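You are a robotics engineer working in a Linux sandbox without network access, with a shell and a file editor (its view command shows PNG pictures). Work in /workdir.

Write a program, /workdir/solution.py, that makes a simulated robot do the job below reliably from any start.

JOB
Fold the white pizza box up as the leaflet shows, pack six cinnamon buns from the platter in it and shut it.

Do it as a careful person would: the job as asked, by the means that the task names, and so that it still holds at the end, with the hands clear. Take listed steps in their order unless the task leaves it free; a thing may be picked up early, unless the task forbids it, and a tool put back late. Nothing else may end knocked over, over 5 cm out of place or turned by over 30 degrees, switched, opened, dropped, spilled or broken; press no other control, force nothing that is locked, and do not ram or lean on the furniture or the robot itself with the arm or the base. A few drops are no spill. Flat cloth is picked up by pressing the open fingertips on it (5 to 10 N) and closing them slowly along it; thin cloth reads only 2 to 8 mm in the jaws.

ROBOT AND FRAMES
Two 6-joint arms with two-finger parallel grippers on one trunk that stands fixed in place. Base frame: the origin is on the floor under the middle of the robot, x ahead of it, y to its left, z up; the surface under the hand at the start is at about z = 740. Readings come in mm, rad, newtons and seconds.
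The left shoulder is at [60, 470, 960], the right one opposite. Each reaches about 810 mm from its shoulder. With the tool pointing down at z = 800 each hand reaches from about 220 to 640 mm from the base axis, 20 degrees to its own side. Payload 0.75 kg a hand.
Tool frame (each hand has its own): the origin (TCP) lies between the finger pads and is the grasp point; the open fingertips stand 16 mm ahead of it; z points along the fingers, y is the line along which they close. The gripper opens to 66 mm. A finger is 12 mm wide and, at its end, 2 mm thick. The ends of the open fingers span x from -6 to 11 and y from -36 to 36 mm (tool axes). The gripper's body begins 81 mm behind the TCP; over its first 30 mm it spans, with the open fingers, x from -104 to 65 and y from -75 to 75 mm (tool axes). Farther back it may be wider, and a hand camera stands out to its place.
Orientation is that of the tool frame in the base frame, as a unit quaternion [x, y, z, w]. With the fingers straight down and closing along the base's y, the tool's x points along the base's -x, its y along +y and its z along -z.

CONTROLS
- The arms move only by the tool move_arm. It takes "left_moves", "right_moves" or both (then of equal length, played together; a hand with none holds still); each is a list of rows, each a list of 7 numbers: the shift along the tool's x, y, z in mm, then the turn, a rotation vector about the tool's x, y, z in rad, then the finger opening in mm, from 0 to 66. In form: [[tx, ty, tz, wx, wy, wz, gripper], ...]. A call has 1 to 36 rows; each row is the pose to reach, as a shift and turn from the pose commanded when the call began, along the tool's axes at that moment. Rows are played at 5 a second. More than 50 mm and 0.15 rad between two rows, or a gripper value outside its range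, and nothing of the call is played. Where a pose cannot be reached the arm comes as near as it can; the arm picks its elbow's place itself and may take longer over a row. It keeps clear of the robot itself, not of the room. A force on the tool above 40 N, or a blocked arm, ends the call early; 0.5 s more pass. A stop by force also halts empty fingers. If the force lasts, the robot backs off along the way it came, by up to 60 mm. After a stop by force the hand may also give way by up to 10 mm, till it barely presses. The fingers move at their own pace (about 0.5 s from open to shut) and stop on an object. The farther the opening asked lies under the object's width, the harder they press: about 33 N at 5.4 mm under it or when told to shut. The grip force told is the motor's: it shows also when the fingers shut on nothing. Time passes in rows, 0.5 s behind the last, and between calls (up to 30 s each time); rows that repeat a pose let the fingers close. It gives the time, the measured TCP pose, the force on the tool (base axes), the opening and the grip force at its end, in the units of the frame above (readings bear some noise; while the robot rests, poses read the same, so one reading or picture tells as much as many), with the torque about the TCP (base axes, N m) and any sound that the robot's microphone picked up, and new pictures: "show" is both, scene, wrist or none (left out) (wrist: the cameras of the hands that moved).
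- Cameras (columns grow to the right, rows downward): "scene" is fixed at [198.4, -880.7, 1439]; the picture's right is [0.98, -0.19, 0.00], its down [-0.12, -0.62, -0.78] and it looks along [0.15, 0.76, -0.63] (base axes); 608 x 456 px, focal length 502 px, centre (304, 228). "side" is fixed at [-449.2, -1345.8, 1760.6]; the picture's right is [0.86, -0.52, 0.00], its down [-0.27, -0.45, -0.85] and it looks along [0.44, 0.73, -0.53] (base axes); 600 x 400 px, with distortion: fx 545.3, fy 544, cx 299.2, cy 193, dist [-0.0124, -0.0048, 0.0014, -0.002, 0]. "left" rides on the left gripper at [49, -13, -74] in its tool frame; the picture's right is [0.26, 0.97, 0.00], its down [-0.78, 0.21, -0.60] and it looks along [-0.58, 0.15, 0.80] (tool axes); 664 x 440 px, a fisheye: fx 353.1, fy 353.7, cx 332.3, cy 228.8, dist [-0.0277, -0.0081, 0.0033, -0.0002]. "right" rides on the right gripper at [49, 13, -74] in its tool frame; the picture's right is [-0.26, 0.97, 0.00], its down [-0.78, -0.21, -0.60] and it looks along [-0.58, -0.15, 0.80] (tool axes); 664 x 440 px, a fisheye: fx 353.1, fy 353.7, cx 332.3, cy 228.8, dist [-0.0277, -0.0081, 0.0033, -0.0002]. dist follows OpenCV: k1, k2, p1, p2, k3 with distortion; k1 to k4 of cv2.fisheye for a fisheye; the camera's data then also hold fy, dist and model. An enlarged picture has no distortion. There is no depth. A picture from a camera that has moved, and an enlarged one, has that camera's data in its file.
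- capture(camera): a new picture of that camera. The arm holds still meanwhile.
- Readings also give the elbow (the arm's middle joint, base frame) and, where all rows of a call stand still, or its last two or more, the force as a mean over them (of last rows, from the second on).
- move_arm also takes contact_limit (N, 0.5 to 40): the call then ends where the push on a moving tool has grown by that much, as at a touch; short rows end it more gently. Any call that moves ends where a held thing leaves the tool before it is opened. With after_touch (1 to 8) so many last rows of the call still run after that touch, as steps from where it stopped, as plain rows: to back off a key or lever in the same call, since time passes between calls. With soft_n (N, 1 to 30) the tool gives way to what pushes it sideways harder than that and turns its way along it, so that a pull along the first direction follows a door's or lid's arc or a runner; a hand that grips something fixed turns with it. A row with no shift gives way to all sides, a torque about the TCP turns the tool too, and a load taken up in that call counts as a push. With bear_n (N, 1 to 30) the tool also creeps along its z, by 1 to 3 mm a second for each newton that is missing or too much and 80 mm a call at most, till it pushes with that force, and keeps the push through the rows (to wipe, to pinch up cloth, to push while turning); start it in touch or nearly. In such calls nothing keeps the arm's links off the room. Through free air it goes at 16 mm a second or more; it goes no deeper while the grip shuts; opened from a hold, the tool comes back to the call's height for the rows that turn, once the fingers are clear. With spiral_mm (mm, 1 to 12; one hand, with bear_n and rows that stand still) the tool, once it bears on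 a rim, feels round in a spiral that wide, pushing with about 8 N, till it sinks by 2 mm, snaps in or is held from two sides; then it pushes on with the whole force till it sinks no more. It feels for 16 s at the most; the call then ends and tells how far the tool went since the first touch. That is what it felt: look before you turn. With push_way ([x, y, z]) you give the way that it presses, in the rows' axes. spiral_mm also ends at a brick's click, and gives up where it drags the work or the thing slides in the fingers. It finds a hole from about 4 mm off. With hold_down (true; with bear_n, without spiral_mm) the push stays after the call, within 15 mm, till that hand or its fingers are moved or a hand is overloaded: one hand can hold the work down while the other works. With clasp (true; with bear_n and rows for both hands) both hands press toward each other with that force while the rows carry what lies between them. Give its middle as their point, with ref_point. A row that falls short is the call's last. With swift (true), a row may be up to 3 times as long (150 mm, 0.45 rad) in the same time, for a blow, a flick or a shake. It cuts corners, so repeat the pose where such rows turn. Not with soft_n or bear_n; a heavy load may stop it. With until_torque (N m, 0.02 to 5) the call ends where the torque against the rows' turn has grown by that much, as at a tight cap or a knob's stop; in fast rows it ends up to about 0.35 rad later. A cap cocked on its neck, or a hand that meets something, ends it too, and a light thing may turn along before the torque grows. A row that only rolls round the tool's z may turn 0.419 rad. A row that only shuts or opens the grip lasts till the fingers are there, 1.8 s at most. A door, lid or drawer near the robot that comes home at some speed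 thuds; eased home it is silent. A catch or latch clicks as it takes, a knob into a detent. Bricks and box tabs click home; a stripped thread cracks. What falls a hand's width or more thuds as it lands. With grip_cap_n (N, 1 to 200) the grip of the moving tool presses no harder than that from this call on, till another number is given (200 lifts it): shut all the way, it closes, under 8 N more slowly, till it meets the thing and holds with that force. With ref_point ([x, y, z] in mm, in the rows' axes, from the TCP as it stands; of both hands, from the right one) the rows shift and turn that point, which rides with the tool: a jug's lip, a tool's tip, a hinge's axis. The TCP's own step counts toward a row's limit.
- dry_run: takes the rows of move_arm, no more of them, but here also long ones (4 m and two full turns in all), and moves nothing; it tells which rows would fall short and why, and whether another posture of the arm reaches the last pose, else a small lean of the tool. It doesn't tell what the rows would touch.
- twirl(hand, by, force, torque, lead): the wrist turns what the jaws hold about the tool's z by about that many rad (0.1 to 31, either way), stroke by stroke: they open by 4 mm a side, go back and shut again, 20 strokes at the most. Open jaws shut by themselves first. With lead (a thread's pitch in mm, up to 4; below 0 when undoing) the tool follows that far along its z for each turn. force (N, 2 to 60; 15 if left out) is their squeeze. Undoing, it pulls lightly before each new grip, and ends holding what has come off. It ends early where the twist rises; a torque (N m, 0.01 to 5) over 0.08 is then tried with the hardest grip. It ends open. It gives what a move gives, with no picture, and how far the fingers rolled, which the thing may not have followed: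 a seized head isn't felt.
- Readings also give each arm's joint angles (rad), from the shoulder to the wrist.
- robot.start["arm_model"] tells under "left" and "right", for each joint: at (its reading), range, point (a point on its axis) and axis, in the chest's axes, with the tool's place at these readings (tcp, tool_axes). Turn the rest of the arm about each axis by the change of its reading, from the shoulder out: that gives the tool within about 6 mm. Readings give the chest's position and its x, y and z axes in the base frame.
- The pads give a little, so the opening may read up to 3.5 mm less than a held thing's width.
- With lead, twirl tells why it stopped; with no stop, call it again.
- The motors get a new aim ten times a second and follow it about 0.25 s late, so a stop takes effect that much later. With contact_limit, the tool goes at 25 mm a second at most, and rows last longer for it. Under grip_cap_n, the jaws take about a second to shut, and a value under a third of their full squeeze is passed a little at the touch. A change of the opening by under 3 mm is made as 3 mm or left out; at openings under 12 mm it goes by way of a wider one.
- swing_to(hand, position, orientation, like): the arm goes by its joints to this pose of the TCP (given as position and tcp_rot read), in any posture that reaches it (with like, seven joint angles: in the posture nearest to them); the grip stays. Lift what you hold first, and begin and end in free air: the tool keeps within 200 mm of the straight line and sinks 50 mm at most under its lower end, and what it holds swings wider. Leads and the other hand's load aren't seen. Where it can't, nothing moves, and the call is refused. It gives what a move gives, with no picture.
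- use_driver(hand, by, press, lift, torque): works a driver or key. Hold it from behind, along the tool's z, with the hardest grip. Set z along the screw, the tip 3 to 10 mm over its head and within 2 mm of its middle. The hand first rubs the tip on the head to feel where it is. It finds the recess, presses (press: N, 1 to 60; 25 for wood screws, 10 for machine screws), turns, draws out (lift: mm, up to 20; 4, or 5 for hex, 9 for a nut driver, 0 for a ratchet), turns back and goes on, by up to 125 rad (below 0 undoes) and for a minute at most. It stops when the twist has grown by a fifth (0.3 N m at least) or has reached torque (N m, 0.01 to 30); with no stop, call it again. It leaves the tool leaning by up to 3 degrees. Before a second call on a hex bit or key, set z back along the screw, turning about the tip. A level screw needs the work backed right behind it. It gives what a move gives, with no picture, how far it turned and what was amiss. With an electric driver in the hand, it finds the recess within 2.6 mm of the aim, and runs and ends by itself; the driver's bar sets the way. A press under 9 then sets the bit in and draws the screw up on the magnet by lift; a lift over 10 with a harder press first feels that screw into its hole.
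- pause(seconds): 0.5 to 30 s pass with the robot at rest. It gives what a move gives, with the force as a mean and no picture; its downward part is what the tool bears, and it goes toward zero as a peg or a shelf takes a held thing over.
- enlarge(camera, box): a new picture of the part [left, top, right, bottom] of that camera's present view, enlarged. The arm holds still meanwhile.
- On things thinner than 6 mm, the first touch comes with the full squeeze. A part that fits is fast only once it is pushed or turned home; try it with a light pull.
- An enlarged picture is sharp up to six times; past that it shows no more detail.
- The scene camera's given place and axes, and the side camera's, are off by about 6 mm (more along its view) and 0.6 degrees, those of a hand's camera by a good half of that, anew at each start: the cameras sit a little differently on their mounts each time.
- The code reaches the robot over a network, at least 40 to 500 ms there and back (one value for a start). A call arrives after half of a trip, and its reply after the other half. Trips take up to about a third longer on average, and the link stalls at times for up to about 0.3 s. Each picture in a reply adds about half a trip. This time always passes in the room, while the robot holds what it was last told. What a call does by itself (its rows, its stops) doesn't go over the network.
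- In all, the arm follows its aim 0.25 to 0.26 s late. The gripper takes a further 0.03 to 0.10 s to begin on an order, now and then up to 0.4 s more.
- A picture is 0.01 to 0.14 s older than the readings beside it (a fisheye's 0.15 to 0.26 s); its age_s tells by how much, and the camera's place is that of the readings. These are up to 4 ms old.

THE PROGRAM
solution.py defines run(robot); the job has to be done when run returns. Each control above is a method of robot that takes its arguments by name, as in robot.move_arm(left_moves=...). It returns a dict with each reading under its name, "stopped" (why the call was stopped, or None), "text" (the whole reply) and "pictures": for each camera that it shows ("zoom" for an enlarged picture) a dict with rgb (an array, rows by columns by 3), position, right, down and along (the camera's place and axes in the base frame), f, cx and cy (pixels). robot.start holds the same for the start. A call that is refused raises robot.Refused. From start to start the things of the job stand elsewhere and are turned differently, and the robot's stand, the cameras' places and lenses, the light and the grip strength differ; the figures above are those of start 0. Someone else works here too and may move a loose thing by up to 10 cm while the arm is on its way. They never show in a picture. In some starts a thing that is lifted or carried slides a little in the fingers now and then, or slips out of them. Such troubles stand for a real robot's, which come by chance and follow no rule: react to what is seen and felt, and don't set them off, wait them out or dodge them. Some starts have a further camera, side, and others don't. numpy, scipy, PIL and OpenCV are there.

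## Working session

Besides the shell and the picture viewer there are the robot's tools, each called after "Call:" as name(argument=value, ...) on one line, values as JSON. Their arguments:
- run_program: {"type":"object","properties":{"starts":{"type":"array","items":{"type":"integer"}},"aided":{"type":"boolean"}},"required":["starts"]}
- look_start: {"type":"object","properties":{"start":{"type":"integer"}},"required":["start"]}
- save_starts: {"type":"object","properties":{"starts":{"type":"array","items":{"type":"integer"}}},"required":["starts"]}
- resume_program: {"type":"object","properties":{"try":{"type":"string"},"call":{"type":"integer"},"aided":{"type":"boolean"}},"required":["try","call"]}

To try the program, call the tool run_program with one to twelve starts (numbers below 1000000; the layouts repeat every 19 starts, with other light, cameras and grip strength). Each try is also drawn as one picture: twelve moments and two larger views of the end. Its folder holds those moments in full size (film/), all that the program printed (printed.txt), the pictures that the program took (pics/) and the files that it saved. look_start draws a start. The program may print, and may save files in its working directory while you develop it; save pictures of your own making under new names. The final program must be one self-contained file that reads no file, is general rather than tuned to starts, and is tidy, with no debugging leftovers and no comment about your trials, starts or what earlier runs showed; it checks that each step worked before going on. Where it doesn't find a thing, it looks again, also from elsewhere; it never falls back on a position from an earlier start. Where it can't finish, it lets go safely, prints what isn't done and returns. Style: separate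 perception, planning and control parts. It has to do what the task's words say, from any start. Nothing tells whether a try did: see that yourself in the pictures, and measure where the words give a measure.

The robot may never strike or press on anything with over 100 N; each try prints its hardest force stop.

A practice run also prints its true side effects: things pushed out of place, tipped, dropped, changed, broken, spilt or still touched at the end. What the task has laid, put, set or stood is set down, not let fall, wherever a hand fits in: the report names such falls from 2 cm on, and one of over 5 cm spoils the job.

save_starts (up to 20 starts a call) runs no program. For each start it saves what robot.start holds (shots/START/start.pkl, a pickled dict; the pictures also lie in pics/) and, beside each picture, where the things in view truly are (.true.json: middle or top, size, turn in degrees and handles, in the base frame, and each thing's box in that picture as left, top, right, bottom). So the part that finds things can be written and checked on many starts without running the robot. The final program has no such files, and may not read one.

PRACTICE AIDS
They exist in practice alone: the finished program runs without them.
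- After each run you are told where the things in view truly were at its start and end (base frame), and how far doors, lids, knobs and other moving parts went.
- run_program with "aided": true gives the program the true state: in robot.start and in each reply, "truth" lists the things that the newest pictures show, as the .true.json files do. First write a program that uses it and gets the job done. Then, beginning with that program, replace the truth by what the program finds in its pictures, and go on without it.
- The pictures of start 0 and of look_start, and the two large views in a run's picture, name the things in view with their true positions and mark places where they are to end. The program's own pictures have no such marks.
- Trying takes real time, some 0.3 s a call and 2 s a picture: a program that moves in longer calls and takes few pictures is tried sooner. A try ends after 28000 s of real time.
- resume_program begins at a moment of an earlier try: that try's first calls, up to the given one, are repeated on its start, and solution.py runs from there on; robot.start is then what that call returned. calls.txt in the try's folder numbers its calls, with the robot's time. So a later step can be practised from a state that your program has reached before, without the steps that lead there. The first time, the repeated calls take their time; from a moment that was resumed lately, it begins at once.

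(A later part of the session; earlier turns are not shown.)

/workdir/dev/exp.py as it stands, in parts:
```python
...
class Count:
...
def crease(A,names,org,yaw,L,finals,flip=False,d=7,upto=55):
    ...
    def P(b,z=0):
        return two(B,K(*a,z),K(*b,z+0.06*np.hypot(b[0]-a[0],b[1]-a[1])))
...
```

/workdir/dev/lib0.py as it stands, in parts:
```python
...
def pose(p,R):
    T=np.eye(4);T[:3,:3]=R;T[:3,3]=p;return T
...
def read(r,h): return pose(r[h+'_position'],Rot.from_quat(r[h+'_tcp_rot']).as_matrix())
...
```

```bash
cd /workdir; cat dev/lib0.py dev/kin0.py dev/arm0.py dev/exp.py
```

```text
import numpy as np, pickle, json
from scipy.spatial.transform import Rotation as Rot
def pose(p,R):
    T=np.eye(4);T[:3,:3]=R;T[:3,3]=p;return T
def Rz(d): return Rot.from_euler('z',d,degrees=True).as_matrix()
def Rx(d): return Rot.from_euler('x',d,degrees=True).as_matrix()
def Ry(d): return Rot.from_euler('y',d,degrees=True).as_matrix()
DOWN=np.diag([-1.,1,-1])
def read(r,h): return pose(r[h+'_position'],Rot.from_quat(r[h+'_tcp_rot']).as_matrix())
def interp(A,B,step=45,rs=0.14,n=None):
    d=np.linalg.norm(B[:3,3]-A[:3,3]); w=Rot.from_matrix(A[:3,:3].T@B[:3,:3]).as_rotvec()
    n=n or max(1,int(np.ceil(max(d/step,np.linalg.norm(w)/rs))))
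    return [pose(A[:3,3]+(B[:3,3]-A[:3,3])*k/n,A[:3,:3]@Rot.from_rotvec(w*k/n).as_matrix()) for k in range(1,n+1)]
def row(A,B,g):
    D=np.linalg.inv(A)@B
    return [float(x) for x in [*D[:3,3],*Rot.from_matrix(D[:3,:3]).as_rotvec(),g]]
import numpy as np
from lib0 import *
class Kin:
    def __init__(s,side):
        s.y=470. if side=='left' else -470.
    def chain(s,q):
        """canonical joints: waist about +z"""
        R=Rz(np.degrees(q[0])); p=np.array([60,s.y,960.]); ax=[R[:,2]];pt=[p]
        R=R@Ry(np.degrees(q[1])); ax.append(R[:,1]);pt.append(p)
        p=p+R@[59.55,0,300]; R=R@Ry(np.degrees(q[2])); ax.append(R[:,1]);pt.append(p)
        p=p+R@[0,0,300]; R=R@Rz(np.degrees(q[3])); ax.append(R[:,2]);pt.append(p)
        R=R@Ry(np.degrees(q[4])); ax.append(R[:,1]);pt.append(p)
        R=R@Rz(np.degrees(q[5])); ax.append(R[:,2]);pt.append(p)
        return pose(p+R@[0,0,199.8],R),np.array(ax),np.array(pt)
    def fk(s,q): return s.chain(q)[0]
    def ik(s,T):
        w=T[:3,3]-T[:3,2]*199.8-[60,s.y,960]
        q0=np.arctan2(w[1],w[0]); r=np.hypot(w[0],w[1]); d=np.hypot(r,w[2]); a=np.hypot(59.55,300); al=np.arctan2(59.55,300)
        c=(d*d-a*a-300**2)/(2*a*300)
        if abs(c)>1: return None
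        e=np.arccos(c); q1=np.arctan2(r,w[2])-np.arctan2(300*np.sin(e),a+300*np.cos(e))-al; q2=e+al
        W=(Rz(np.degrees(q0))@Ry(np.degrees(q1+q2))).T@T[:3,:3]
        q4=np.arccos(np.clip(W[2,2],-1,1)); q3=np.arctan2(W[1,2],W[0,2]); q5=np.arctan2(W[2,1],-W[2,0])
        return np.array([q0,q1,q2,q3,q4,q5])
    def grav(s,q):
        T,ax,pt=s.chain(q); ms=[(0.8,(pt[1]+pt[2])/2,1),(0.7,(pt[2]+pt[4])/2,2),(0.9,pt[4]+0.35*(T[:3,3]-pt[4]),4)]
        return np.array([sum(np.cross(c-pt[i],[0,0,-9.81*m])@ax[i]/1000 for m,c,j in ms if j>=i) for i in range(6)])
from kin0 import *
np.set_printoptions(suppress=True,precision=1,linewidth=170)
BAND=np.array([4.2,.5,0,3,2,6])/1000.
BANDG=np.array([0,1.75,2.5,0,0,0])/1000.
SAG=np.array([0,2.75,3.1,12,9,0])/1000.
KP=np.array([130,215,210,80,130,30.])
LOG=open('log.txt','w')
def log(*a): print(*a,file=LOG,flush=True)
TIP=np.array([0,0,16.])
class Arm:
    firm=False
    def __init__(s,robot,h,off=np.zeros(6),C=None):
        s.robot=robot;s.h=h;s.K=Kin(h);s.off=np.array(off,float);s.r=robot.start if h+'_position' in robot.start else robot.pause(seconds=0.5)
        s.q=s.K.ik(read(s.r,h)); s.dir=np.zeros(6); s.g=s.r[h+'_finger_gap']
        s.C=s.K.fk(s.q-SAG*s.K.grav(s.q)) if C is None else C
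        s.goal=s.true(); s.bias=np.zeros(6); s.F=np.zeros(3)
    def true(s): return s.K.fk(s.q+s.off)
    def tips(s):
        T=s.true();g=s.r[s.h+'_finger_gap']/2
        return tuple((T@[0,y,16,1])[2]-740 for y in (-g,g))
    def cmds(s,poses,forces):
        out=[];qp=s.K.ik(s.goal)-s.off
        for P,F in zip(poses,forces):
            q=s.K.ik(P)-s.off; d=q-qp
            s.dir=np.where(abs(d)>0.0006,np.sign(d),s.dir); qp=np.where(abs(d)>0.0006,q,qp)
            T,ax,pt=s.K.chain(q); tau=np.cross(ax,(T[:3,3]+T[:3,2]*16-pt)/1000)@F
            if s.firm: s.dir=np.where(abs(tau)>1.5,np.sign(tau),s.dir)
            g=s.K.grav(q); out.append(s.K.fk(q-SAG*g+(BAND+BANDG*abs(g-tau))*s.dir+tau/KP+s.bias))
        return out
    def rows(s,poses,grips=None,F=None):
        n=len(poses); grips=np.broadcast_to(s.g if grips is None else grips,n); forces=np.broadcast_to(np.zeros(3) if F is None else F,(n,3))
        Cs=s.cmds(poses,forces); rows=[]; A=s.C
        for C,g in zip(Cs,grips):
            rows+=[row(s.C,X,float(np.clip(g,0,66))) for X in interp(A,C,48,0.145)]; A=C
        s.C=Cs[-1];s.goal=poses[-1];s.g=grips[-1]
        return rows
    def upd(s,r,tag=''):
        s.r=r;s.q=s.K.ik(read(r,s.h)); T=s.true()
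        if (tag and tag!='settle') or r['stopped'] or 'ound' in r['text']: log(tag,s.h[0],'t%.0f'%r['t'],'e%.0f,%.0f,%.0f'%tuple(T[:3,3]-s.goal[:3,3]),'F%.0f,%.0f,%.0f'%tuple(r[s.h+'_force']),'h%.1f,%.1f'%s.tips(),'g',r[s.h+'_finger_gap'],r[s.h+'_grasp_force'],(r['stopped'] or '')[:90],[l for l in r['text'].split('\n') if 'ound' in l or 'heard' in l] or '',angles(r))
        if r['stopped'] and 'passed its limit' in r['stopped']: raise RuntimeError('stop')
        return r
    def play(s,poses,grips=None,F=None,tag='',**kw):
        return s.upd(s.robot.move_arm(**{s.h+'_moves':s.rows(poses,grips,F)},**kw),tag)
    def go(s,G,g=None,step=30,rs=0.1,F=None,tag='',**kw):
        P=interp(s.goal,G,step,rs)
        while len(P)>28: s.play(P[:28],g,F); P=P[28:]
        return s.play(P+[G],g,F,tag,**kw)
    def settle(s,tol=0.7,n=3):
        for i in range(n):
            if np.linalg.norm(s.true()[:3,3]-s.goal[:3,3])<tol and Rot.from_matrix(s.true()[:3,:3].T@s.goal[:3,:3]).magnitude()<0.005: break
            e=s.K.ik(s.goal)-s.off-s.q
            big=abs(e)>0.0008; same=np.sign(e)==s.dir
            s.bias+=np.where(big&same,e*0.9,np.where(big,e*0.5,0)); s.dir=np.where(big,np.sign(e),s.dir)
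            s.play([s.goal]*2,tag='settle')
def angles(r):
    T=r.get('truth') or []
    o=[]
    for t in T:
        n=t['name']
        if n=='white pizza box': o.append('[%.0f %.0f %.0f %.0f t%s]'%(*t['centre'],(t['yaw']%360)-180,t['tilt']))
        elif 'now' in t and abs(t['now'])>0.5: o.append('%s %.0f'%(''.join(w[0] for w in n.split()[3:]),t['now']))
    return ' | '.join(o)
def boxframe(r):
    b=[t for t in r['truth'] if t['name']=='white pizza box'][0]
    return pose([b['centre'][0],b['centre'][1],740],Rz(b['yaw']+180))
def tool(B,tip,R,at=(0,0,16)):
    """pose whose tool point `at` lies at box-frame point tip, R in box frame"""
    return B@pose(np.array(tip,float)-R@np.array(at,float),R)
SC={}
def zoom(robot,X,half=110,cam='scene'):
    if cam not in SC: SC[cam]=robot.capture(camera=cam)['pictures'][cam]
    p=SC[cam]
    d=X-p['position']; z=d@p['along']; q=np.array([p['f']*(d@p['right'])/z+p['cx'],p['f']*(d@p['down'])/z+p['cy']]); w=half*p['f']/z
    r=robot.enlarge(camera=cam,box=[int(q[0]-w),int(q[1]-w*.75),int(q[0]+w),int(q[1]+w*.75)]); log('   zoom',angles(r)); return r

class Fold:
    """section frame S: origin on the crease (top of card), x inward, y along the crease, z up"""
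    def __init__(s,A,S,flip=False,F=12):
        s.A=A;s.S=S;s.sg=1 if flip else -1; s.R0=Rz(-90 if flip else 90)@DOWN; s.F=np.array([0,0,-F]);s.d=6;s.t=0;s.g=66;s.roll=0
    def P(s,t,g,z=0,d=None):
        return tool(s.S,[s.d if d is None else d,0,z],Rx(s.roll)@Ry(t)@s.R0,(0,s.sg*g/2,16))
    def gap(s): return s.A.r[s.A.h+'_finger_gap']
    def tilt(s):
        R=s.S[:3,:3].T@s.A.true()[:3,:3]; y=R[:,1]*s.sg; return np.degrees(np.arctan2(-y[2],y[0]))
    def to(s,t,g,cmd=None,tag='',dt=6,dg=6,hold=1,push=0,**kw):
        n=int(max(1,np.ceil(abs(t-s.t)/dt),np.ceil(abs(g-s.g)/dg))); ts=list(np.linspace(s.t,t,n+1)[1:])+[t]*hold; gs=list(np.linspace(s.g,g,n+1)[1:])+[g]*hold
        s.t,s.g=t,g
        ds=[s.d+push*min(1,(k+1)/n) for k in range(len(ts))]; Ps=[s.P(a,b,0,d) for a,b,d in zip(ts,gs,ds)]; s.S=s.S@pose([push,0,0],np.eye(3))
        return s.A.play(Ps,gs if cmd is None else cmd,F=s.F,tag=tag and '%s %.0f/%.0f'%(tag,t,g),**kw)
    def land(s,t,g=66,z=30):
        A=s.A;s.t,s.g=t,g
        A.go(s.P(t,g,z),g); A.go(s.P(t,g,4),step=8); A.settle(); A.go(s.P(t,g),step=3); A.play([A.goal]*2,F=s.F,tag='press'); log('   tilt %.2f'%s.tilt())
    def hop(s,d):
        A=s.A; A.play([s.P(s.t,s.g,3)]*2); s.d=d; A.go(s.P(s.t,s.g,3),step=10); A.play([s.P(s.t,s.g)]*2,F=s.F)
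    def back(s,tag='back'):
        s.g=s.gap(); s.to(max(s.t-8,-1.5),min(66,s.g+6)); s.to(-1.5,66,tag=tag,dt=7,dg=8)
    def over(s,th,r=28,hold=1,tag='over'):
        ph=np.radians(180-th); x=r*np.cos(ph)-1.4*np.sin(ph); z=r*np.sin(ph)+1.4*np.cos(ph)-1.4
        s.to(np.degrees(np.arctan2(z,s.d-x)),np.hypot(z,s.d-x),tag=tag and 'over %d'%th,hold=hold,grip_cap_n=25)
def now(A,name): return [t['now'] for t in A.r['truth'] if t['name'].endswith('box '+name)][0]
from arm0 import *
import os,glob
class Count:
    def __init__(s,robot,n=0): s._r=robot;s.n=n;s.start=robot.start;s.Refused=robot.Refused
    def __getattr__(s,k):
        f=getattr(s._r,k)
        def g(**kw): s.n+=1; return f(**kw)
        return g
def stages(robot,init,L,stop=None):
    t=robot.start.get('t',0); key='/workdir/dev/ck/%.1f.pkl'
    robot=Count(robot)
    if t>0.5:
        J,robot.n,last=pickle.load(open(key%t,'rb')); i=[n for n,_ in L].index(last)+1
    else: J=init(robot); i=0
    for name,f in L[i:]:
        for A in J.values():
            if isinstance(A,Arm): A.robot=robot
        log('==',name)
        try: f(robot,J)
        except Exception:
            import traceback; log(''.join(traceback.format_exc().splitlines(True)[-5:])); zoom(robot,J['R'].true()[:3,3],150); return
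        r=J['R'].upd(robot.pause(seconds=0.5),'end')
        for A in J.values():
            if isinstance(A,Arm): A.robot=None
        pickle.dump((J,robot.n,name),open(key%r['t'],'wb')); log('CKPT',name,'call',robot.n)
        if name==stop: break
def two(B,a,b,roll=0,ref=DOWN):
    """pose with the fingertips at a and b (box frame)"""
    a=np.array(a,float);b=np.array(b,float); g=np.linalg.norm(b-a); y=(b-a)/g
    if y@ref[:,1]<0: y=-y
    z=np.array([0,0,-1.])+y*y[2]; z/=np.linalg.norm(z); R=np.stack([np.cross(y,z),y,z],1)@Ry(roll)
    return B@pose((a+b)/2-16*R[:,2],R),g
def crease(A,names,org,yaw,L,finals,flip=False,d=7,upto=55):
    C=pose([*org,2.8],Rz(yaw)); f=Fold(A,boxframe(A.r)@C,flip); f.d=d
    ang=lambda:sum(now(A,n) for n in names)
    for k in range(3):
        f.S=boxframe(A.r)@C; f.F[2]=-16; f.land(-np.degrees(2.7/(d+L)),min(66,d+L+6),z=70 if k==0 else 10)
        f.to(f.t,d+L+.5,grip_cap_n=8); f.to(f.t,f.g,0,tag='shut')
        f.to(1,f.gap(),0,dt=.7); f.to(6,f.gap(),0,dt=1.2); f.to(16,f.gap(),0,tag='tilt',dt=2); f.F[2]=-12
        if ang()>12: break
        f.g=f.gap(); A.go(f.P(f.t,f.g,10))
    assert ang()>12
    for k in range(5):
        f.back(''); th=ang()
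        if th>upto: break
        f.to(-1.5,min(66,f.d+L*np.cos(np.radians(th))+2))
        f.to(-1.5,f.g-2,0)
        f.to(20,f.gap(),0,dt=4); f.to(45,f.gap(),0,tag='tilt',dt=4)
    for th in finals:
        A.play([f.P(f.t,f.g,4)]*2); f.S=boxframe(A.r)@C; f.hop(min(L+5,62-L*np.cos(np.radians(ang()))))
        f.to(30,52); f.over(125,.55*L,0,''); f.over(th,.52*L); f.back()
    A.go(f.P(0,66,75),tag='up')
def ear(A,su,sv,tag=''):
    B=boxframe(A.r); K=lambda a,b,z=0:np.array([su*(101.5-a),sv*(83.7+b),2.8+z])
    a=(18,-34)
    def P(b,z=0):
        return two(B,K(*a,z),K(*b,z+0.06*np.hypot(b[0]-a[0],b[1]-a[1])))
    path=[(-16,21),(-6,23),(5,23),(17,17),(24,4),(24,-8),(22,-20)]
    T,g=P(path[0],70); A.go(T,g,grip_cap_n=25); A.go(P(path[0],4)[0],step=12); A.settle(1.5); F=[0,0,-12]; A.play([P(path[0])[0]]*2,F=F,tag='press')
    for b0,b1 in zip(path,path[1:]):
        Ps=[P(np.array(b0)+(np.array(b1)-b0)*k/3) for k in (1,2,3)]
        A.play([p[0] for p in Ps],[p[1] for p in Ps],F=F,tag='ear %d,%d'%b1)
    zoom(A.robot,(B@[*K(20,0,25),1])[:3],80)
    Ps=[P(b) for b in ((22,-10),(20,0),(18,12),(18,24))]; A.play([p[0] for p in Ps],[p[1] for p in Ps],F=F,tag='open')
    A.go(P((18,24),75)[0],tag='up')
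```

```bash
cd /workdir; cat solution.py; cat dev/vis0.py; cat dev/cal1.py; cat dev/mont.py; cat dev/L; ls shots/0 shots/0/pics
```

```text
import sys; sys.path.insert(0,'/workdir/dev')
from exp import *
def init(robot): return {'R':Arm(robot,'right',np.radians([0,-.22,.34,-.53,.08,1.27]))}
def drag(robot,J):
    A=J['R'];B=boxframe(A.r); G=pose([390,-230,740],np.eye(3)); R0=Rz(90)@DOWN
    A.go(tool(B,[0,-40,30],R0),66); A.go(tool(B,[0,-40,2.8],R0),step=8); F=[0,0,-12]; A.play([A.goal]*2,F=F)
    A.go(tool(G,[0,-40,2.8],R0),step=8,F=F,tag='drag'); A.go(tool(G,[0,-40,60],R0))
def look(robot,J): zoom(robot,boxframe(J['R'].r)[:3,3],200)
def run(robot):
    stages(robot,init,[('drag',drag),
     ('rs',lambda r,J:crease(J['R'],['right side'],(-101.5,0),0,53.5,[142,146])),
     ('ls',lambda r,J:crease(J['R'],['left side'],(101.5,0),180,53.5,[142,146],True)),
     ('rfe',lambda r,J:ear(J['R'],-1,1)),('lfe',lambda r,J:ear(J['R'],1,1)),('look',look)])
import numpy as np, cv2
from scipy.spatial.transform import Rotation as Rot
from scipy.ndimage import map_coordinates, gaussian_filter
from lib0 import *
TH=2.8
def mir(p): return [(-u,v) for u,v in p][::-1]
def sym(p): return p+mir(p)
HALF=[(81,-347.5),(93,-303.5),(97.5,-303.5),(97.5,-296.5),(143,-278.2),(143,-194.7),(133.4,-176.7),(124.3,-163.1),(115.2,-153.2),(106.7,-147.5),(98.5,-146),(98.5,-141),(102,-140.5),(102,-86.5),(103,-83.7),(105.4,-83.7),(105.4,-143),(143.3,-143),(153.3,-122.5),(153.3,-83.7),(155.1,-83.7),(155.1,83.4),(153.2,83.4),(153.2,123),(143,143.2),(105.3,143.2),(105.3,83.6),(102.2,83.6),(102.2,88),(103.3,92.6),(103.3,139.6),(99,139.8),(95.8,197.2),(74.8,197.2),(71.5,200.4),(41.2,200.4),(38.3,197.2)]
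OUT=np.array(sym(HALF))
SLOTS=[np.array([(37.7,78),(37.7,82.8),(74.7,82.8),(74.7,78)]),np.array(mir([(37.7,78),(37.7,82.8),(74.7,82.8),(74.7,78)]))]
def sample(poly,step=5):
    P=[];N=[]
    for a,b in zip(poly,np.roll(poly,-1,0)):
        L=np.linalg.norm(b-a)
        if L<8: continue
        n=max(1,int((L-4)/step)); t=(b-a)/L
        for s in 2+(np.arange(n)+.5)*(L-4)/n: P.append(a+t*s);N.append([t[1],-t[0]])
    return np.array(P),np.array(N)
PS,NS=[np.concatenate(x) for x in zip(*[sample(p) for p in [OUT]+SLOTS])]
def campose(p):
    R=np.stack([p['right'],p['down'],p['along']],1); U,_,V=np.linalg.svd(R)
    return pose(p['position'],U@V)
def proj(p,Xc):
    x,y,z=Xc[...,0],Xc[...,1],Xc[...,2]
    if p.get('model')=='fisheye':
        r=np.hypot(x,y)+1e-9; th=np.arctan2(r,z); k=p['dist']; t2=th*th
        s=th*(1+t2*(k[0]+t2*(k[1]+t2*(k[2]+t2*k[3]))))/r
        s=np.where(th<1.3,s,1e3)
        a,b=x*s,y*s
    else:
        z=np.maximum(z,1e-3);a,b=x/z,y/z
        if p.get('model')=='radial':
            k=p['dist'];r2=a*a+b*b;g=1+r2*(k[0]+r2*(k[1]+r2*k[4]))
            a,b=a*g+2*k[2]*a*b+k[3]*(r2+2*a*a),b*g+k[2]*(r2+2*b*b)+2*k[3]*a*b
    return np.stack([p['f']*a+p['cx']-.5,p.get('fy',p['f'])*b+p['cy']-.5],-1)
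def tf(T,X): return X@T[:3,:3].T+T[:3,3]
def se3(x): return pose(x[:3],Rot.from_rotvec(x[3:]).as_matrix())
def fitflat(p,Tcb,ranges=(30,20,12,8,5,3,3,2)):
    """Tcb: box->camera"""
    rgb=p['rgb'].astype(float); bl=gaussian_filter(rgb[...,2],0.7); 
    white=np.percentile(bl,90)
    dark=cv2.dilate(cv2.erode((rgb.max(-1)<0.4*white).astype(np.uint8),np.ones((7,7))),np.ones((13,13)))
    X=np.c_[PS,np.full(len(PS),TH)]; N=np.c_[NS,0*NS[:,0]]; Tn=np.c_[-NS[:,1],NS[:,0],0*NS[:,0]]
    H,W=bl.shape
    for rg in ranges:
        q=proj(p,tf(Tcb,X)); t=proj(p,tf(Tcb,X+Tn))-q; o=proj(p,tf(Tcb,X+N))-q
        n=np.c_[t[:,1],-t[:,0]]; n/=np.linalg.norm(n,axis=1)[:,None]+1e-9; n*=np.sign((n*o).sum(1))[:,None]
        s=np.arange(-rg-1,rg+1.01,0.5); S=q[:,None]+n[:,None]*s[None,:,None]
        v=map_coordinates(bl,[S[...,1],S[...,0]],order=1,mode='nearest')
        d=map_coordinates(dark,[S[...,1],S[...,0]],order=0,cval=1)
        g=(v[:,:-2]-v[:,2:])*(d[:,1:-1]==0)*(1-0.3*(s[1:-1]/rg)**2)
        k=np.clip(g.argmax(1),1,g.shape[1]-2); i=np.arange(len(k))
        g0,g1,g2=g[i,k-1],g[i,k],g[i,k+1]
        off=s[1:-1][k]+0.5*np.clip(0.5*(g0-g2)/(g0-2*g1+g2-1e-9),-1,1)
        ok=(g1>0.06*white)&(g0>0)&(g2>0)&(q[:,0]>2)&(q[:,0]<W-3)&(q[:,1]>2)&(q[:,1]<H-3)
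        if rg>6: ok&=~((np.abs(X[:,0])<107)&(np.abs(X[:,1])<144))
        tgt=q+n*off[:,None]
        for it in range(4):
            f=lambda x:((proj(p,tf(se3(x)@Tcb,X[ok]))-tgt[ok])*n[ok]).sum(1)
            r=f(np.zeros(6)); e=np.array([.1,.1,.1,1e-3,1e-3,1e-3])
            J=np.stack([(f(np.eye(6)[j]*e[j])-r)/e[j] for j in range(6)],1)
            sc=max(0.3,rg/6); w=1/(1+(r/sc)**2)
            Hs=J.T@(J*w[:,None]); dx=-np.linalg.solve(Hs+np.diag([1e-3]*3+[10]*3),J.T@(w*r)); Tcb=se3(dx)@Tcb
    return Tcb,Hs,r,tgt[ok]
def draw(p,Tcb,pts=None):
    im=np.ascontiguousarray(p['rgb'][...,::-1]).copy()
    for x,y in proj(p,tf(Tcb,np.c_[PS,np.full(len(PS),TH)])):
        if abs(x)<5000 and abs(y)<5000: cv2.circle(im,(int(round(x)),int(round(y))),1,(0,0,255),-1)
    return im
import sys; sys.path.insert(0,'/workdir/dev')
from vis0 import *
from scipy.optimize import least_squares
np.set_printoptions(suppress=True,precision=2,linewidth=150)
am,out=pickle.load(open('dev/cal0.pkl','rb'))
A=am['right']; idx=[0,1,3,4,5,6]
P=np.array(A['point'])[idx]+[0,0,960]; AX=np.array(A['axis'])[idx]; AX/=np.linalg.norm(AX,axis=1)[:,None]; q0=np.array(A['at'])[idx]
U,_,V=np.linalg.svd(np.array(A['tool_axes']).T); T0=pose(np.array(A['tcp'])+[0,0,960],U@V)
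def fk(q):
    T=np.eye(4);ax=[];pt=[]
    for i in range(6):
        ax.append(T[:3,:3]@AX[i]);pt.append(tf(T,P[i]))
        R=Rot.from_rotvec(AX[i]*(q[i]-q0[i])).as_matrix(); T=T@pose(P[i]-R@P[i],R)
    return T@T0,np.array(ax),np.array(pt)
T,ax,pt=fk(np.zeros(6)); print(T,ax,pt,sep='\n')
Q=np.array([o[0] for o in out])[:,idx]
print('fk err',np.array([fk(q)[0][:3,3]-o[1][:3,3] for q,o in zip(Q,out)]).std(0))
def grav(q):
    T,ax,pt=fk(q); ms=[(0.8,(pt[1]+pt[2])/2,1),(0.7,(pt[2]+pt[4])/2,2),(0.9,pt[4]+0.35*(T[:3,3]-pt[4]),4)]
    return np.array([sum(np.cross(c-pt[i],[0,0,-9.81*m])@ax[i]/1000 for m,c,j in ms if j>=i) for i in range(6)])
G=np.array([grav(q) for q in Q]); D=np.sign(np.diff(np.vstack([[0.848,0.052,1.738,0,1.381,0.846],Q]),axis=0))
print(G[:5])
def res(x,mode):
    r=[]
    for q,o,g,d in zip(Q,out,G,D):
        dq=x[:6].copy()
        if 'g' in mode: dq+=x[18:24]*g
        if 'd' in mode: dq+=x[24:30]*d
        if 's' in mode: dq+=x[30:36]*np.tanh(g/0.05)
        if 'l' in mode: dq+=x[36:42]*(q-Q.mean(0))
        T=se3(x[6:12]*[1,1,0,0,0,0])@(o[1]@np.linalg.inv(fk(q)[0])@fk(q+dq)[0])@se3(x[12:18])
        r.append(np.r_[T[:3,3]-o[2][:3,3],200*Rot.from_matrix(T[:3,:3]@o[2][:3,:3].T).as_rotvec()])
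    return np.array(r)
sig=np.r_[[.05]*6,[3]*3,[.01]*3,[4]*3,[.01]*3,[.02]*6,[.02]*18]
for mode in ['','g','gd','gs','gds','gdsl']:
    s=least_squares(lambda x:np.r_[res(x*sig,mode).ravel()/0.5,x],np.zeros(42)); x=s.x*sig
    print(mode,res(x,mode).std(0)); print('  off',np.degrees(x[:6]),'base',x[6:8],'mount',x[12:15],np.degrees(x[15:18])); print('  ',np.degrees(x[18:]).reshape(4,6)[[i for i,c in enumerate('gdsl') if c in mode]])
import sys,glob
from PIL import Image
run=sorted(glob.glob('/workdir/runs/*'))[-1] if len(sys.argv)<5 else glob.glob('/workdir/runs/%s*'%sys.argv[4])[0]
pat=sys.argv[1]; cols=int(sys.argv[2]); sel=sys.argv[3] if len(sys.argv)>3 else ':'
fs=sorted(f for p in pat.split(',') for f in glob.glob(run+'/pics/*%s*.png'%p) if '/000_' not in f)
fs=eval('fs[%s]'%sel) if ':' in sel else [fs[int(i)] for i in sel.split(',')]
if not fs: sys.exit()
W=min(608,1500//cols);H=W*3//4
M=Image.new('RGB',(W*cols,H*((len(fs)+cols-1)//cols)))
for i,f in enumerate(fs):
    im=Image.open(f); im.thumbnail((W,H),Image.LANCZOS); M.paste(im,((i%cols)*W,(i//cols)*H))
M.save('/tmp/m.png'); print([f.split('/')[-1][:-4] for f in fs])
#!/bin/bash
cd /workdir; d=$(ls -d runs/* | tail -1); echo $d; tail -n ${1:-100} $d/log.txt | cut -c1-170 | grep -v '^end'
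shots/0:
pics
start.pkl

shots/0/pics:
000_left.json
000_left.png
000_left.true.json
000_right.json
000_right.png
000_right.true.json
000_scene.json
000_scene.png
000_scene.true.json
000_side.json
000_side.png
000_side.true.json
```

View /workdir/start0/pics/000_scene.png

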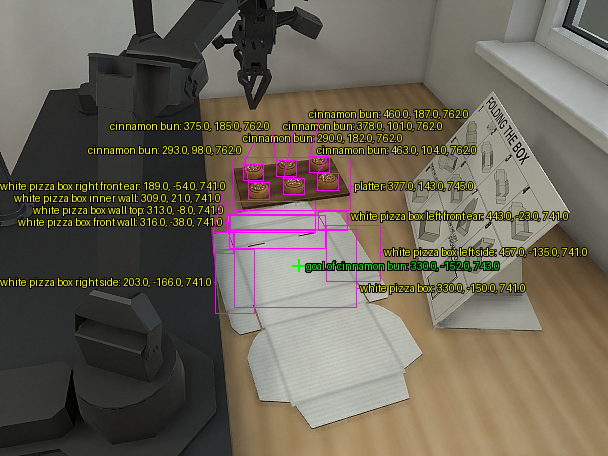

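```bash
cd /workdir; dev/L 70; cat runs/022_start12/calls.txt | head -70 | cut -c1-200
```

```text
runs/022_start12
== ls
press r t114 e-0,-0,1 F2,-0,16 h0.7,3.4 g 65.6 0.4   [425 -229 741 3 t0]
   tilt -2.33
shut -3/61 r t121 e-0,-0,0 F2,1,17 h0.7,3.2 g 58.8 9.2   [426 -229 741 3 t0]
tilt 16/58 r t127 e1,-0,1 F9,4,16 h19.7,3.7 g 57.8 6.1   [426 -229 741 3 t0] | ls 20
tilt 45/42 r t137 e-8,-3,-13 F2,1,4 h4.4,4.4 g 0.0 26.3   [431 -229 741 3 t0] | ls 5 | rs 77
tilt 45/38 r t149 e-6,-4,-11 F2,2,5 h4.8,4.8 g 0.0 0.1   [430 -229 741 3 t0] | ls 5 | rs 77
tilt 45/57 r t162 e-9,-3,-15 F2,2,3 h7.3,7.3 g 0.0 10.9   [426 -229 742 4 t0] | ls 8 | rs 77
tilt 45/51 r t173 e1,-2,2 F0,-0,16 h40.0,4.8 g 49.6 8.4   [420 -231 741 5 t0] | ls 56 | rs 77
tilt 45/44 r t184 e0,1,2 F0,0,16 h35.5,4.8 g 43.2 6.9   [421 -230 741 5 t0] | ls 73 | rs 77
 r t187 e1,2,8 F-2,-1,1 h41.8,18.6 g 32.4 4.3 stopped in row 2 (right hand): the held thing left the tool; the commanded pose is now the  [420 -230 741 4 t0] | ls 70 | rs
over 142 37/28 r t196 e13,-2,15 F1,-2,16 h37.6,14.8 g 36.4 19.8   [381 -234 741 3 t0] | ls 54 | rs 76
back -2/66 r t200 e1,-5,1 F-7,-5,13 h1.6,3.4 g 65.6 0.1   [378 -235 741 3 t0] | ls 37
 r t210 e13,3,27 F-1,-0,-0 h54.6,20.7 g 36.8 0.0 stopped in row 8 (right hand): the force on the tool passed its limit at 57 N (the reading  [366 -234 741 4 t0] | ls 42 |
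           ~~~~~^^^^^^^^^^^^^^^^^^^^^^^^^^^^^^^^^^^^^^^^^^^^^^^^^^^^^^^^^^^^^^^^^^^
  File "/workdir/dev/arm0.py", line 40, in upd
    if r['stopped'] and 'passed its limit' in r['stopped']: raise RuntimeError('stop')
                                                            ^^^^^^^^^^^^^^^^^^^^^^^^^^
RuntimeError: stop

   zoom [366 -234 741 4 t0] | ls 42 | rs 76
1 4.3 s move_arm
2 6.1 s move_arm
3 7.3 s move_arm
4 9.7 s move_arm
5 11.2 s move_arm
6 12.5 s pause
7 14.3 s move_arm
8 17.1 s move_arm
9 18.3 s move_arm
10 19.5 s move_arm
11 20.7 s move_arm
12 22.2 s move_arm
13 23.4 s move_arm
14 24.6 s move_arm
15 30.6 s move_arm
16 33.7 s move_arm
17 35.1 s move_arm
18 36.5 s move_arm
19 37.7 s move_arm
20 38.9 s move_arm
21 41.6 s move_arm
22 44.0 s move_arm
23 45.4 s move_arm
24 47.6 s move_arm
25 49.0 s move_arm
26 50.4 s move_arm
27 52.6 s move_arm
28 55.0 s move_arm
29 56.4 s move_arm
30 58.6 s move_arm
31 60.2 s move_arm
32 61.5 s move_arm
33 64.2 s move_arm
34 66.6 s move_arm
35 68.0 s move_arm
36 70.2 s move_arm
37 71.5 s move_arm
38 72.7 s move_arm
39 74.3 s move_arm
40 75.5 s move_arm
41 77.8 s move_arm
42 79.9 s move_arm
43 81.8 s move_arm
44 83.2 s move_arm
45 85.6 s move_arm
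46 86.8 s move_arm
47 88.0 s move_arm
48 89.4 s move_arm
49 90.6 s move_arm
50 92.8 s move_arm
51 94.2 s move_arm
52 95.6 s move_arm
53 97.5 s move_arm
54 99.3 s move_arm
55 100.9 s move_arm
56 102.2 s pause
57 104.8 s move_arm
58 107.6 s move_arm
59 108.8 s move_arm
60 110.0 s move_arm
61 111.2 s move_arm
62 112.5 s move_arm
63 113.7 s move_arm
64 114.9 s move_arm
65 120.9 s move_arm
66 123.1 s move_arm
67 125.1 s move_arm
68 127.1 s move_arm
69 128.6 s move_arm
70 129.9 s move_arm
```

```bash
cd /workdir; python3 - <<'E'
import json
for s in (3,7):
    T=json.load(open(f'shots/{s}/pics/000_scene.true.json'))
    T=T if isinstance(T,list) else T.get('things',T)
    for t in T:
        if 'bun' in t['name'] or 'platter' in t['name'] or t['name']=='white pizza box': print(s,{k:v for k,v in t.items() if k in('name','centre','size','yaw','top','middle')})
E
python3 - <<'E'
import re
s=open('/workdir/dev/arm0.py').read()
s=s.replace("""        if r['stopped'] and 'passed its limit' in r['stopped']: raise RuntimeError('stop')
""","""        if r['stopped']:
            log('  STOP',r['stopped'])
            if 'passed its limit' in r['stopped']: raise RuntimeError('stop')
            s.C=read(r,s.h)
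""")
s=s.replace("""    def settle(s""","""    def grip(s,g,tag='',**kw):
        s.g=g; return s.upd(s.robot.move_arm(**{s.h+'_moves':[[0,0,0,0,0,0,float(g)]]},**kw),tag)
    def settle(s""")
s=s.replace("""    def over(s,th,r=28""","""    def over2(s,th,t=40,tag='over',dg=4):
        ph=np.radians(180-th); g=(s.d*np.sin(ph)+1.4)/np.sin(ph+np.radians(t))
        s.to(t,g,tag=tag and 'over %d'%th,dg=dg,grip_cap_n=25)
    def over(s,th,r=28""")
open('/workdir/dev/arm0.py','w').write(s)
s=open('/workdir/dev/exp.py').read()
a=s.index('def crease'); b=s.index('def ear')
s=s[:a]+'''def crease(A,names,org,yaw,L,goal,top=144,flip=False,d=7,upto=50,n=9):
    C=pose([*org,2.8],Rz(yaw)); f=Fold(A,boxframe(A.r)@C,flip); f.F[2]=-16; first=True; overs=0
    ang=lambda:sum(now(A,n) for n in names)
    for k in range(n):
        th=ang()
        if th>goal or overs>2: break
        if not first: A.play([f.P(f.t,f.g,6)]*2)
        f.S=boxframe(A.r)@C; reach=L*np.cos(np.radians(th))
        f.d=d if th<upto else min(L-5,61-reach)
        f.land(-np.degrees(2.7/(d+L)) if th<3 else -2,min(66,f.d+reach+6),z=70 if first else 6); first=False
        if th<upto:
            f.to(f.t,f.d+reach+.5,grip_cap_n=8); A.grip(0,tag='shut')
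            g=lambda t:L*np.cos(np.radians(t-f.t0)*0+np.arcsin(min(1,d*np.sin(np.radians(t))/L)))+d*np.cos(np.radians(t))-1.5
            if th<10:
                f.to(1,f.gap(),0,dt=.7); f.to(6,f.gap(),0,dt=1.2); f.to(16,f.gap(),0,tag='tilt',dt=2)
            else: f.to(16,f.gap(),0,dt=4)
            for t in ((26,36,45) if th>=3 else ()):
                if f.gap()<f.g-8: break
                f.to(t,f.gap(),0,dt=3,tag='tilt')
        else:
            f.to(20,min(f.g,f.d+12),grip_cap_n=25); f.over2(top); overs+=1
        f.back()
    A.go(f.P(0,66,75),tag='up')
'''+s[b:]
open('/workdir/dev/exp.py','w').write(s)
s=open('/workdir/solution.py').read().replace('53.5,[142,146],True)','53.5,78,flip=True)').replace('53.5,[142,146])','53.5,78)')
open('/workdir/solution.py','w').write(s)
E
```

```text
3 {'name': 'white pizza box', 'centre': [350.0, -173.0, 741.0], 'size': [203.0, 173.0, 3.0], 'yaw': 168.0}
3 {'name': 'cinnamon bun', 'centre': [358.0, 104.0, 762.0], 'size': [50.0, 49.0, 24.0], 'yaw': -65.0}
3 {'name': 'cinnamon bun', 'centre': [273.0, 98.0, 762.0], 'size': [50.0, 49.0, 24.0], 'yaw': 161.0}
3 {'name': 'cinnamon bun', 'centre': [437.0, 194.0, 762.0], 'size': [50.0, 49.0, 24.0], 'yaw': 2.0}
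3 {'name': 'cinnamon bun', 'centre': [367.0, -80.0, 755.0], 'size': [50.0, 49.0, 24.0], 'yaw': -19.0}
3 {'name': 'cinnamon bun', 'centre': [443.0, 110.0, 762.0], 'size': [50.0, 49.0, 24.0], 'yaw': 69.0}
3 {'name': 'cinnamon bun', 'centre': [353.0, 188.0, 762.0], 'size': [50.0, 49.0, 24.0], 'yaw': -132.0}
3 {'name': 'platter', 'centre': [355.0, 146.0, 745.0], 'size': [170.0, 260.0, 10.0], 'yaw': -86.0}
7 {'name': 'white pizza box', 'centre': [452.0, -199.0, 741.0], 'size': [203.0, 173.0, 3.0], 'yaw': -175.0}
7 {'name': 'cinnamon bun', 'centre': [405.0, 58.0, 762.0], 'size': [50.0, 49.0, 24.0], 'yaw': -69.0}
7 {'name': 'cinnamon bun', 'centre': [320.0, 142.0, 762.0], 'size': [50.0, 49.0, 24.0], 'yaw': 90.0}
7 {'name': 'cinnamon bun', 'centre': [490.0, 142.0, 762.0], 'size': [50.0, 49.0, 24.0], 'yaw': -2.0}
7 {'name': 'cinnamon bun', 'centre': [320.0, 58.0, 762.0], 'size': [50.0, 49.0, 24.0], 'yaw': 157.0}
7 {'name': 'cinnamon bun', 'centre': [435.0, -109.0, 755.0], 'size': [50.0, 49.0, 24.0], 'yaw': -32.0}
7 {'name': 'cinnamon bun', 'centre': [405.0, 142.0, 762.0], 'size': [50.0, 49.0, 24.0], 'yaw': -136.0}
7 {'name': 'platter', 'centre': [405.0, 100.0, 745.0], 'size': [170.0, 260.0, 10.0], 'yaw': -90.0}
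```

Call:
resume_program(try="014_start12", call=56, aided=true)

```text
start 12: the program ran to its end; ended at 380 s after 163 calls; force stops 0; side effects: none; picture: runs/023_start12/film.png
truly, at the start (base frame, mm): white pizza box middle [437.0, -230.0, 741.0], turned -178.0 degrees; cinnamon bun middle [392.0, 38.0, 762.0], turned 165.0 degrees; white pizza box inside top [437.0, -231.0, 743.0], turned -178.0 degrees; cinnamon bun middle [561.0, 63.0, 762.0], turned 73.0 degrees; cinnamon bun middle [477.0, 50.0, 762.0], turned -61.0 degrees; cinnamon bun middle [548.0, 146.0, 762.0], turned 6.0 degrees; cinnamon bun middle [380.0, 121.0, 762.0], turned 98.0 degrees; cinnamon bun middle [464.0, 133.0, 762.0], turned -128.0 degrees; white pizza box right front ear middle [305.0, -122.0, 741.0], turned to -0.0 degrees (shut 90.0, open 0.0); white pizza box right side middle [309.0, -234.0, 741.0], turned to 0.0 degrees (shut 90.0, open 0.0); white pizza box front wall middle [433.0, -116.0, 741.0], turned to -0.0 degrees (shut 90.0, open 0.0); white pizza box wall top middle [432.0, -86.0, 741.0], turned to -0.0 degrees (shut 90.0, open 0.0); white pizza box inner wall middle [431.0, -57.0, 741.0], turned to -0.0 degrees (shut 90.0, open 0.0); white pizza box right back ear middle [314.0, -347.0, 741.0], turned to 0.0 degrees (shut 90.0, open 0.0); white pizza box back wall middle [441.0, -343.0, 741.0], turned to -0.0 degrees (shut 90.0, open 0.0); platter middle [470.0, 92.0, 745.0], turned -82.0 degrees
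truly, at the end (base frame, mm): white pizza box middle [377.0, -278.0, 742.0], turned 178.0 degrees; cinnamon bun middle [392.0, 38.0, 762.0], turned 165.0 degrees; white pizza box inside top [377.0, -280.0, 743.0], turned 178.0 degrees; cinnamon bun middle [561.0, 63.0, 762.0], turned 73.0 degrees; cinnamon bun middle [477.0, 50.0, 762.0], turned -61.0 degrees; cinnamon bun middle [548.0, 146.0, 762.0], turned 6.0 degrees; cinnamon bun middle [380.0, 121.0, 762.0], turned 98.0 degrees; cinnamon bun middle [464.0, 133.0, 762.0], turned -128.0 degrees; white pizza box left front ear middle [505.0, -169.0, 754.0], turned to -1.5 degrees (shut 90.0, open 0.0); white pizza box left side middle [501.0, -282.0, 755.0], turned to 30.6 degrees (shut 90.0, open 0.0); white pizza box front wall middle [380.0, -165.0, 742.0], turned to 0.0 degrees (shut 90.0, open 0.0); white pizza box wall top middle [381.0, -135.0, 742.0], turned to 0.2 degrees (shut 90.0, open 0.0); white pizza box inner wall middle [382.0, -105.0, 742.0], turned to -0.0 degrees (shut 90.0, open 0.0); white pizza box right front ear middle [298.0, -180.0, 774.0], turned to 65.2 degrees (shut 90.0, open 0.0); white pizza box left back ear middle [498.0, -394.0, 755.0], turned to 0.0 degrees (shut 90.0, open 0.0); white pizza box right side middle [269.0, -275.0, 767.0], turned to 76.1 degrees (shut 90.0, open 0.0)
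truly, parts that move: white pizza box right front ear turns from 90 (shut) to 0 (open) degrees: -0 at the start, -0.9 to 122 on the way, 65.2 at the end; white pizza box right side turns from 90 (shut) to 0 (open) degrees: 0 at the start, 0 to 83.9 on the way, 76.1 at the end; white pizza box front wall turns from 90 (shut) to 0 (open) degrees: -0 at the start, -0 to 0.7 on the way, 0 at the end; white pizza box wall top turns from 90 (shut) to 0 (open) degrees: -0 at the start, -0 to 0.2 on the way, 0.2 at the end; white pizza box inner wall turns from 90 (shut) to 0 (open) degrees: -0 at the start, -0 to -0 on the way, -0 at the end; white pizza box right back ear turns from 90 (shut) to 0 (open) degrees: 0 at the start, -0.9 to 0 on the way, -0.9 at the end; white pizza box back wall turns from 90 (shut) to 0 (open) degrees: -0 at the start, -0 to -0 on the way, 0 at the end; white pizza box left side turns from 90 (shut) to 0 (open) degrees: 0 at the start, 0 to 88.2 on the way, 30.6 at the end
```

```bash
cd /workdir; dev/L 70
```

```text
runs/023_start12
shut r t147 e-1,2,1 F8,4,16 h1.6,3.4 g 57.4 7.0   [424 -229 741 3 t0] | ls 4
tilt 16/57 r t152 e1,2,1 F8,3,18 h19.4,3.8 g 56.4 8.7   [424 -229 741 3 t0] | ls 24 | rs 77
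tilt 26/56 r t154 e1,2,1 F8,5,15 h28.4,4.1 g 55.2 4.7   [424 -229 741 3 t0] | ls 35 | rs 77
tilt 36/55 r t156 e2,2,1 F10,7,10 h34.5,4.9 g 49.6 7.5   [422 -230 741 3 t0] | ls 41 | rs 77
tilt 45/50 r t158 e3,2,2 F7,3,16 h40.4,5.3 g 49.2 6.4   [421 -229 741 3 t0] | ls 50 | rs 77
back -2/66 r t161 e1,0,1 F-6,-2,15 h2.3,3.3 g 65.4 0.0   [419 -230 741 3 t0] | ls 20
press r t171 e1,2,0 F7,2,14 h1.3,3.1 g 62.8 0.2   [417 -231 741 3 t0] | ls 20
   tilt -1.60
shut r t178 e-1,1,0 F4,3,15 h1.3,3.1 g 52.2 8.9   [417 -231 741 3 t0] | ls 20
tilt 26/50 r t183 e3,2,1 F12,6,11 h24.9,4.2 g 46.4 5.7   [417 -231 741 3 t0] | ls 50 | rs 77
tilt 36/46 r t185 e3,2,2 F8,5,11 h31.8,4.9 g 45.2 7.1   [415 -232 741 3 t0] | ls 60 | rs 77
tilt 45/45 r t186 e2,1,2 F6,3,15 h36.9,4.9 g 44.8 6.2   [414 -232 741 3 t0] | ls 69 | rs 77
back -2/66 r t190 e1,-0,1 F-6,-3,15 h1.6,3.4 g 65.4 0.1   [413 -233 741 3 t0] | ls 33
press r t200 e2,1,1 F10,4,15 h1.7,3.3 g 57.4 0.1   [412 -233 741 3 t0] | ls 33
   tilt -1.69
shut r t207 e-4,0,1 F5,2,20 h1.6,3.4 g 38.8 5.4   [413 -233 741 3 t0] | ls 43 | rs 77
back -2/66 r t212 e-4,-1,-0 F-13,-6,19 h0.5,3.3 g 66.0 1.3   [405 -235 741 3 t0] | ls 36
press r t222 e-0,0,1 F-3,-2,16 h1.4,3.3 g 56.4 0.1   [405 -235 741 3 t0] | ls 36
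   tilt -1.93
shut r t230 e-6,0,0 F2,0,21 h1.1,3.3 g 39.4 5.2   [406 -235 741 3 t0] | ls 44 | rs 77
back -2/66 r t235 e-6,0,-0 F-13,-6,19 h0.5,3.3 g 65.6 0.1   [401 -236 741 4 t0] | ls 38
press r t245 e-1,1,1 F10,4,18 h1.4,3.4 g 54.0 0.0   [401 -236 741 4 t0] | ls 38
   tilt -2.17
shut r t252 e-7,0,0 F-0,-1,20 h1.2,3.0 g 36.0 6.6   [401 -236 741 4 t0] | ls 49 | rs 77
back -2/66 r t258 e-6,-0,-0 F-14,-6,19 h0.5,3.3 g 66.0 0.6   [396 -238 741 4 t0] | ls 41
press r t268 e-1,1,1 F-4,-3,18 h1.5,3.3 g 53.6 0.0   [396 -238 741 4 t0] | ls 41
   tilt -1.93
shut r t275 e-6,0,0 F-0,0,21 h1.3,3.3 g 36.8 4.5   [396 -238 741 4 t0] | ls 49 | rs 77
back -2/66 r t280 e-6,-0,-0 F-12,-7,20 h0.5,3.1 g 65.4 0.1   [390 -240 741 5 t0] | ls 42
press r t290 e-0,0,0 F6,2,17 h1.5,3.1 g 54.0 0.0   [390 -240 741 5 t0] | ls 42
   tilt -1.69
shut r t297 e-6,-0,0 F-5,-3,22 h1.2,3.1 g 35.6 5.0   [391 -240 741 5 t0] | ls 50 | rs 77
back -2/66 r t303 e-6,-0,0 F-9,-4,20 h0.8,3.2 g 66.0 0.1   [385 -242 741 5 t0] | ls 44
press r t313 e-0,0,1 F-4,-4,18 h1.6,3.3 g 50.8 0.0   [385 -242 741 5 t0] | ls 44
   tilt -1.86
shut r t320 e-6,0,0 F-1,0,21 h1.4,3.1 g 32.6 6.6   [385 -242 741 5 t0] | ls 52 | rs 77
back -2/66 r t326 e-6,-1,-0 F-10,-4,20 h0.5,3.2 g 66.0 0.2   [378 -243 741 6 t0] | ls 46
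up r t328 e1,-1,-0 F-1,-1,-6 h77.7,77.5 g 66.0 0.0   [378 -243 742 6 t0] | ls 46
CKPT ls call 184
== rfe
press r t340 e-0,0,1 F0,-2,15 h3.6,7.6 g 66.0 0.0   [382 -259 742 -3 t0] | rs 63 | fw 1 | rbe -1
ear -6,23 r t341 e1,-1,1 F-2,-4,16 h3.7,7.3 g 60.6 0.1   [381 -260 742 -3 t0] | rfe 6 | rs 76 | fw 1 | rbe -1
ear 5,23 r t343 e1,-2,1 F-3,-4,15 h3.5,6.8 g 57.6 0.7   [381 -260 742 -4 t0] | rfe 19 | rs 84 | fw 1 | rbe -1
ear 17,17 r t344 e2,-3,1 F-3,-4,16 h3.6,6.4 g 50.8 0.6   [380 -260 742 -4 t0] | rfe 53 | rs 82 | fw 1 | rbe -1
ear 24,4 r t346 e2,-0,1 F4,4,13 h3.6,5.6 g 38.4 0.7   [380 -259 742 -4 t0] | rfe 80 | rs 80 | rbe -1
ear 24,-8 r t347 e2,3,1 F4,6,10 h3.7,5.5 g 28.4 4.6   [380 -261 742 -4 t0] | rfe 99 | rs 77 | rbe -1
ear 22,-20 r t349 e2,6,1 F6,9,8 h3.7,4.7 g 13.6 3.7   [378 -265 742 -2 t0] | rfe 122 | rs 76 | rbe -1
   zoom [378 -265 742 -2 t0] | rfe 122 | rs 76 | rbe -1
open r t351 e-0,-7,0 F-3,-10,19 h3.5,6.5 g 58.6 1.3   [378 -274 742 -1 t0] | rfe 65 | rs 76 | rbe -1
up r t353 e-1,1,-1 F0,-1,-7 h76.4,80.0 g 58.2 0.1   [377 -274 742 -1 t0] | rfe 65 | rs 76 | rbe -1 | ls 46
CKPT rfe call 201
== lfe
press r t363 e1,-0,1 F3,2,17 h3.6,7.4 g 65.2 0.3   [378 -273 742 -2 t0] | lfe -1 | ls 14 | rfe 65
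ear -6,23 r t365 e1,0,1 F8,4,13 h3.4,7.3 g 62.0 0.0   [378 -273 741 -2 t0] | lfe -2 | ls 27 | rfe 65
ear 5,23 r t366 e1,1,1 F7,5,12 h3.3,7.0 g 58.8 0.1   [378 -273 741 -2 t0] | lfe -2 | ls 30 | rfe 65 | rs 76
ear 17,17 r t368 e1,1,1 F3,2,14 h3.6,6.7 g 50.0 0.1   [378 -273 741 -2 t0] | lfe -2 | ls 30 | rfe 65 | rs 76
ear 24,4 r t370 e1,3,1 F7,7,12 h3.4,5.9 g 38.0 0.1   [378 -272 741 -1 t0] | lfe -2 | ls 30 | rfe 65 | rs 76
ear 24,-8 r t371 e-0,4,1 F6,6,11 h3.4,5.1 g 26.4 0.1   [378 -272 741 -1 t0] | lfe -2 | ls 30 | rfe 65
ear 22,-20 r t373 e-0,5,1 F8,8,10 h3.3,4.3 g 14.4 0.2   [378 -271 741 -1 t0] | lfe -2 | ls 30 | rfe 65
   zoom [378 -271 741 -1 t0] | lfe -2 | ls 30 | rfe 65
open r t375 e1,-7,0 F-6,-7,20 h3.6,6.3 g 58.4 0.8   [378 -278 741 -2 t0] | lfe -2 | ls 31 | rfe 65 | rs 76
up r t376 e-1,-1,-3 F-1,-1,-6 h75.3,78.5 g 58.2 0.1   [377 -278 742 -2 t0] | lfe -2 | ls 31 | rfe 65 | rs 76
CKPT lfe call 217
== look
   zoom [377 -278 742 -2 t0] | lfe -2 | ls 31 | rfe 65 | rs 76
CKPT look call 219
```

```bash
cd /workdir; python3 dev/mont.py zoom 3
```

```text
['238_zoom', '255_zoom', '259_zoom']
```

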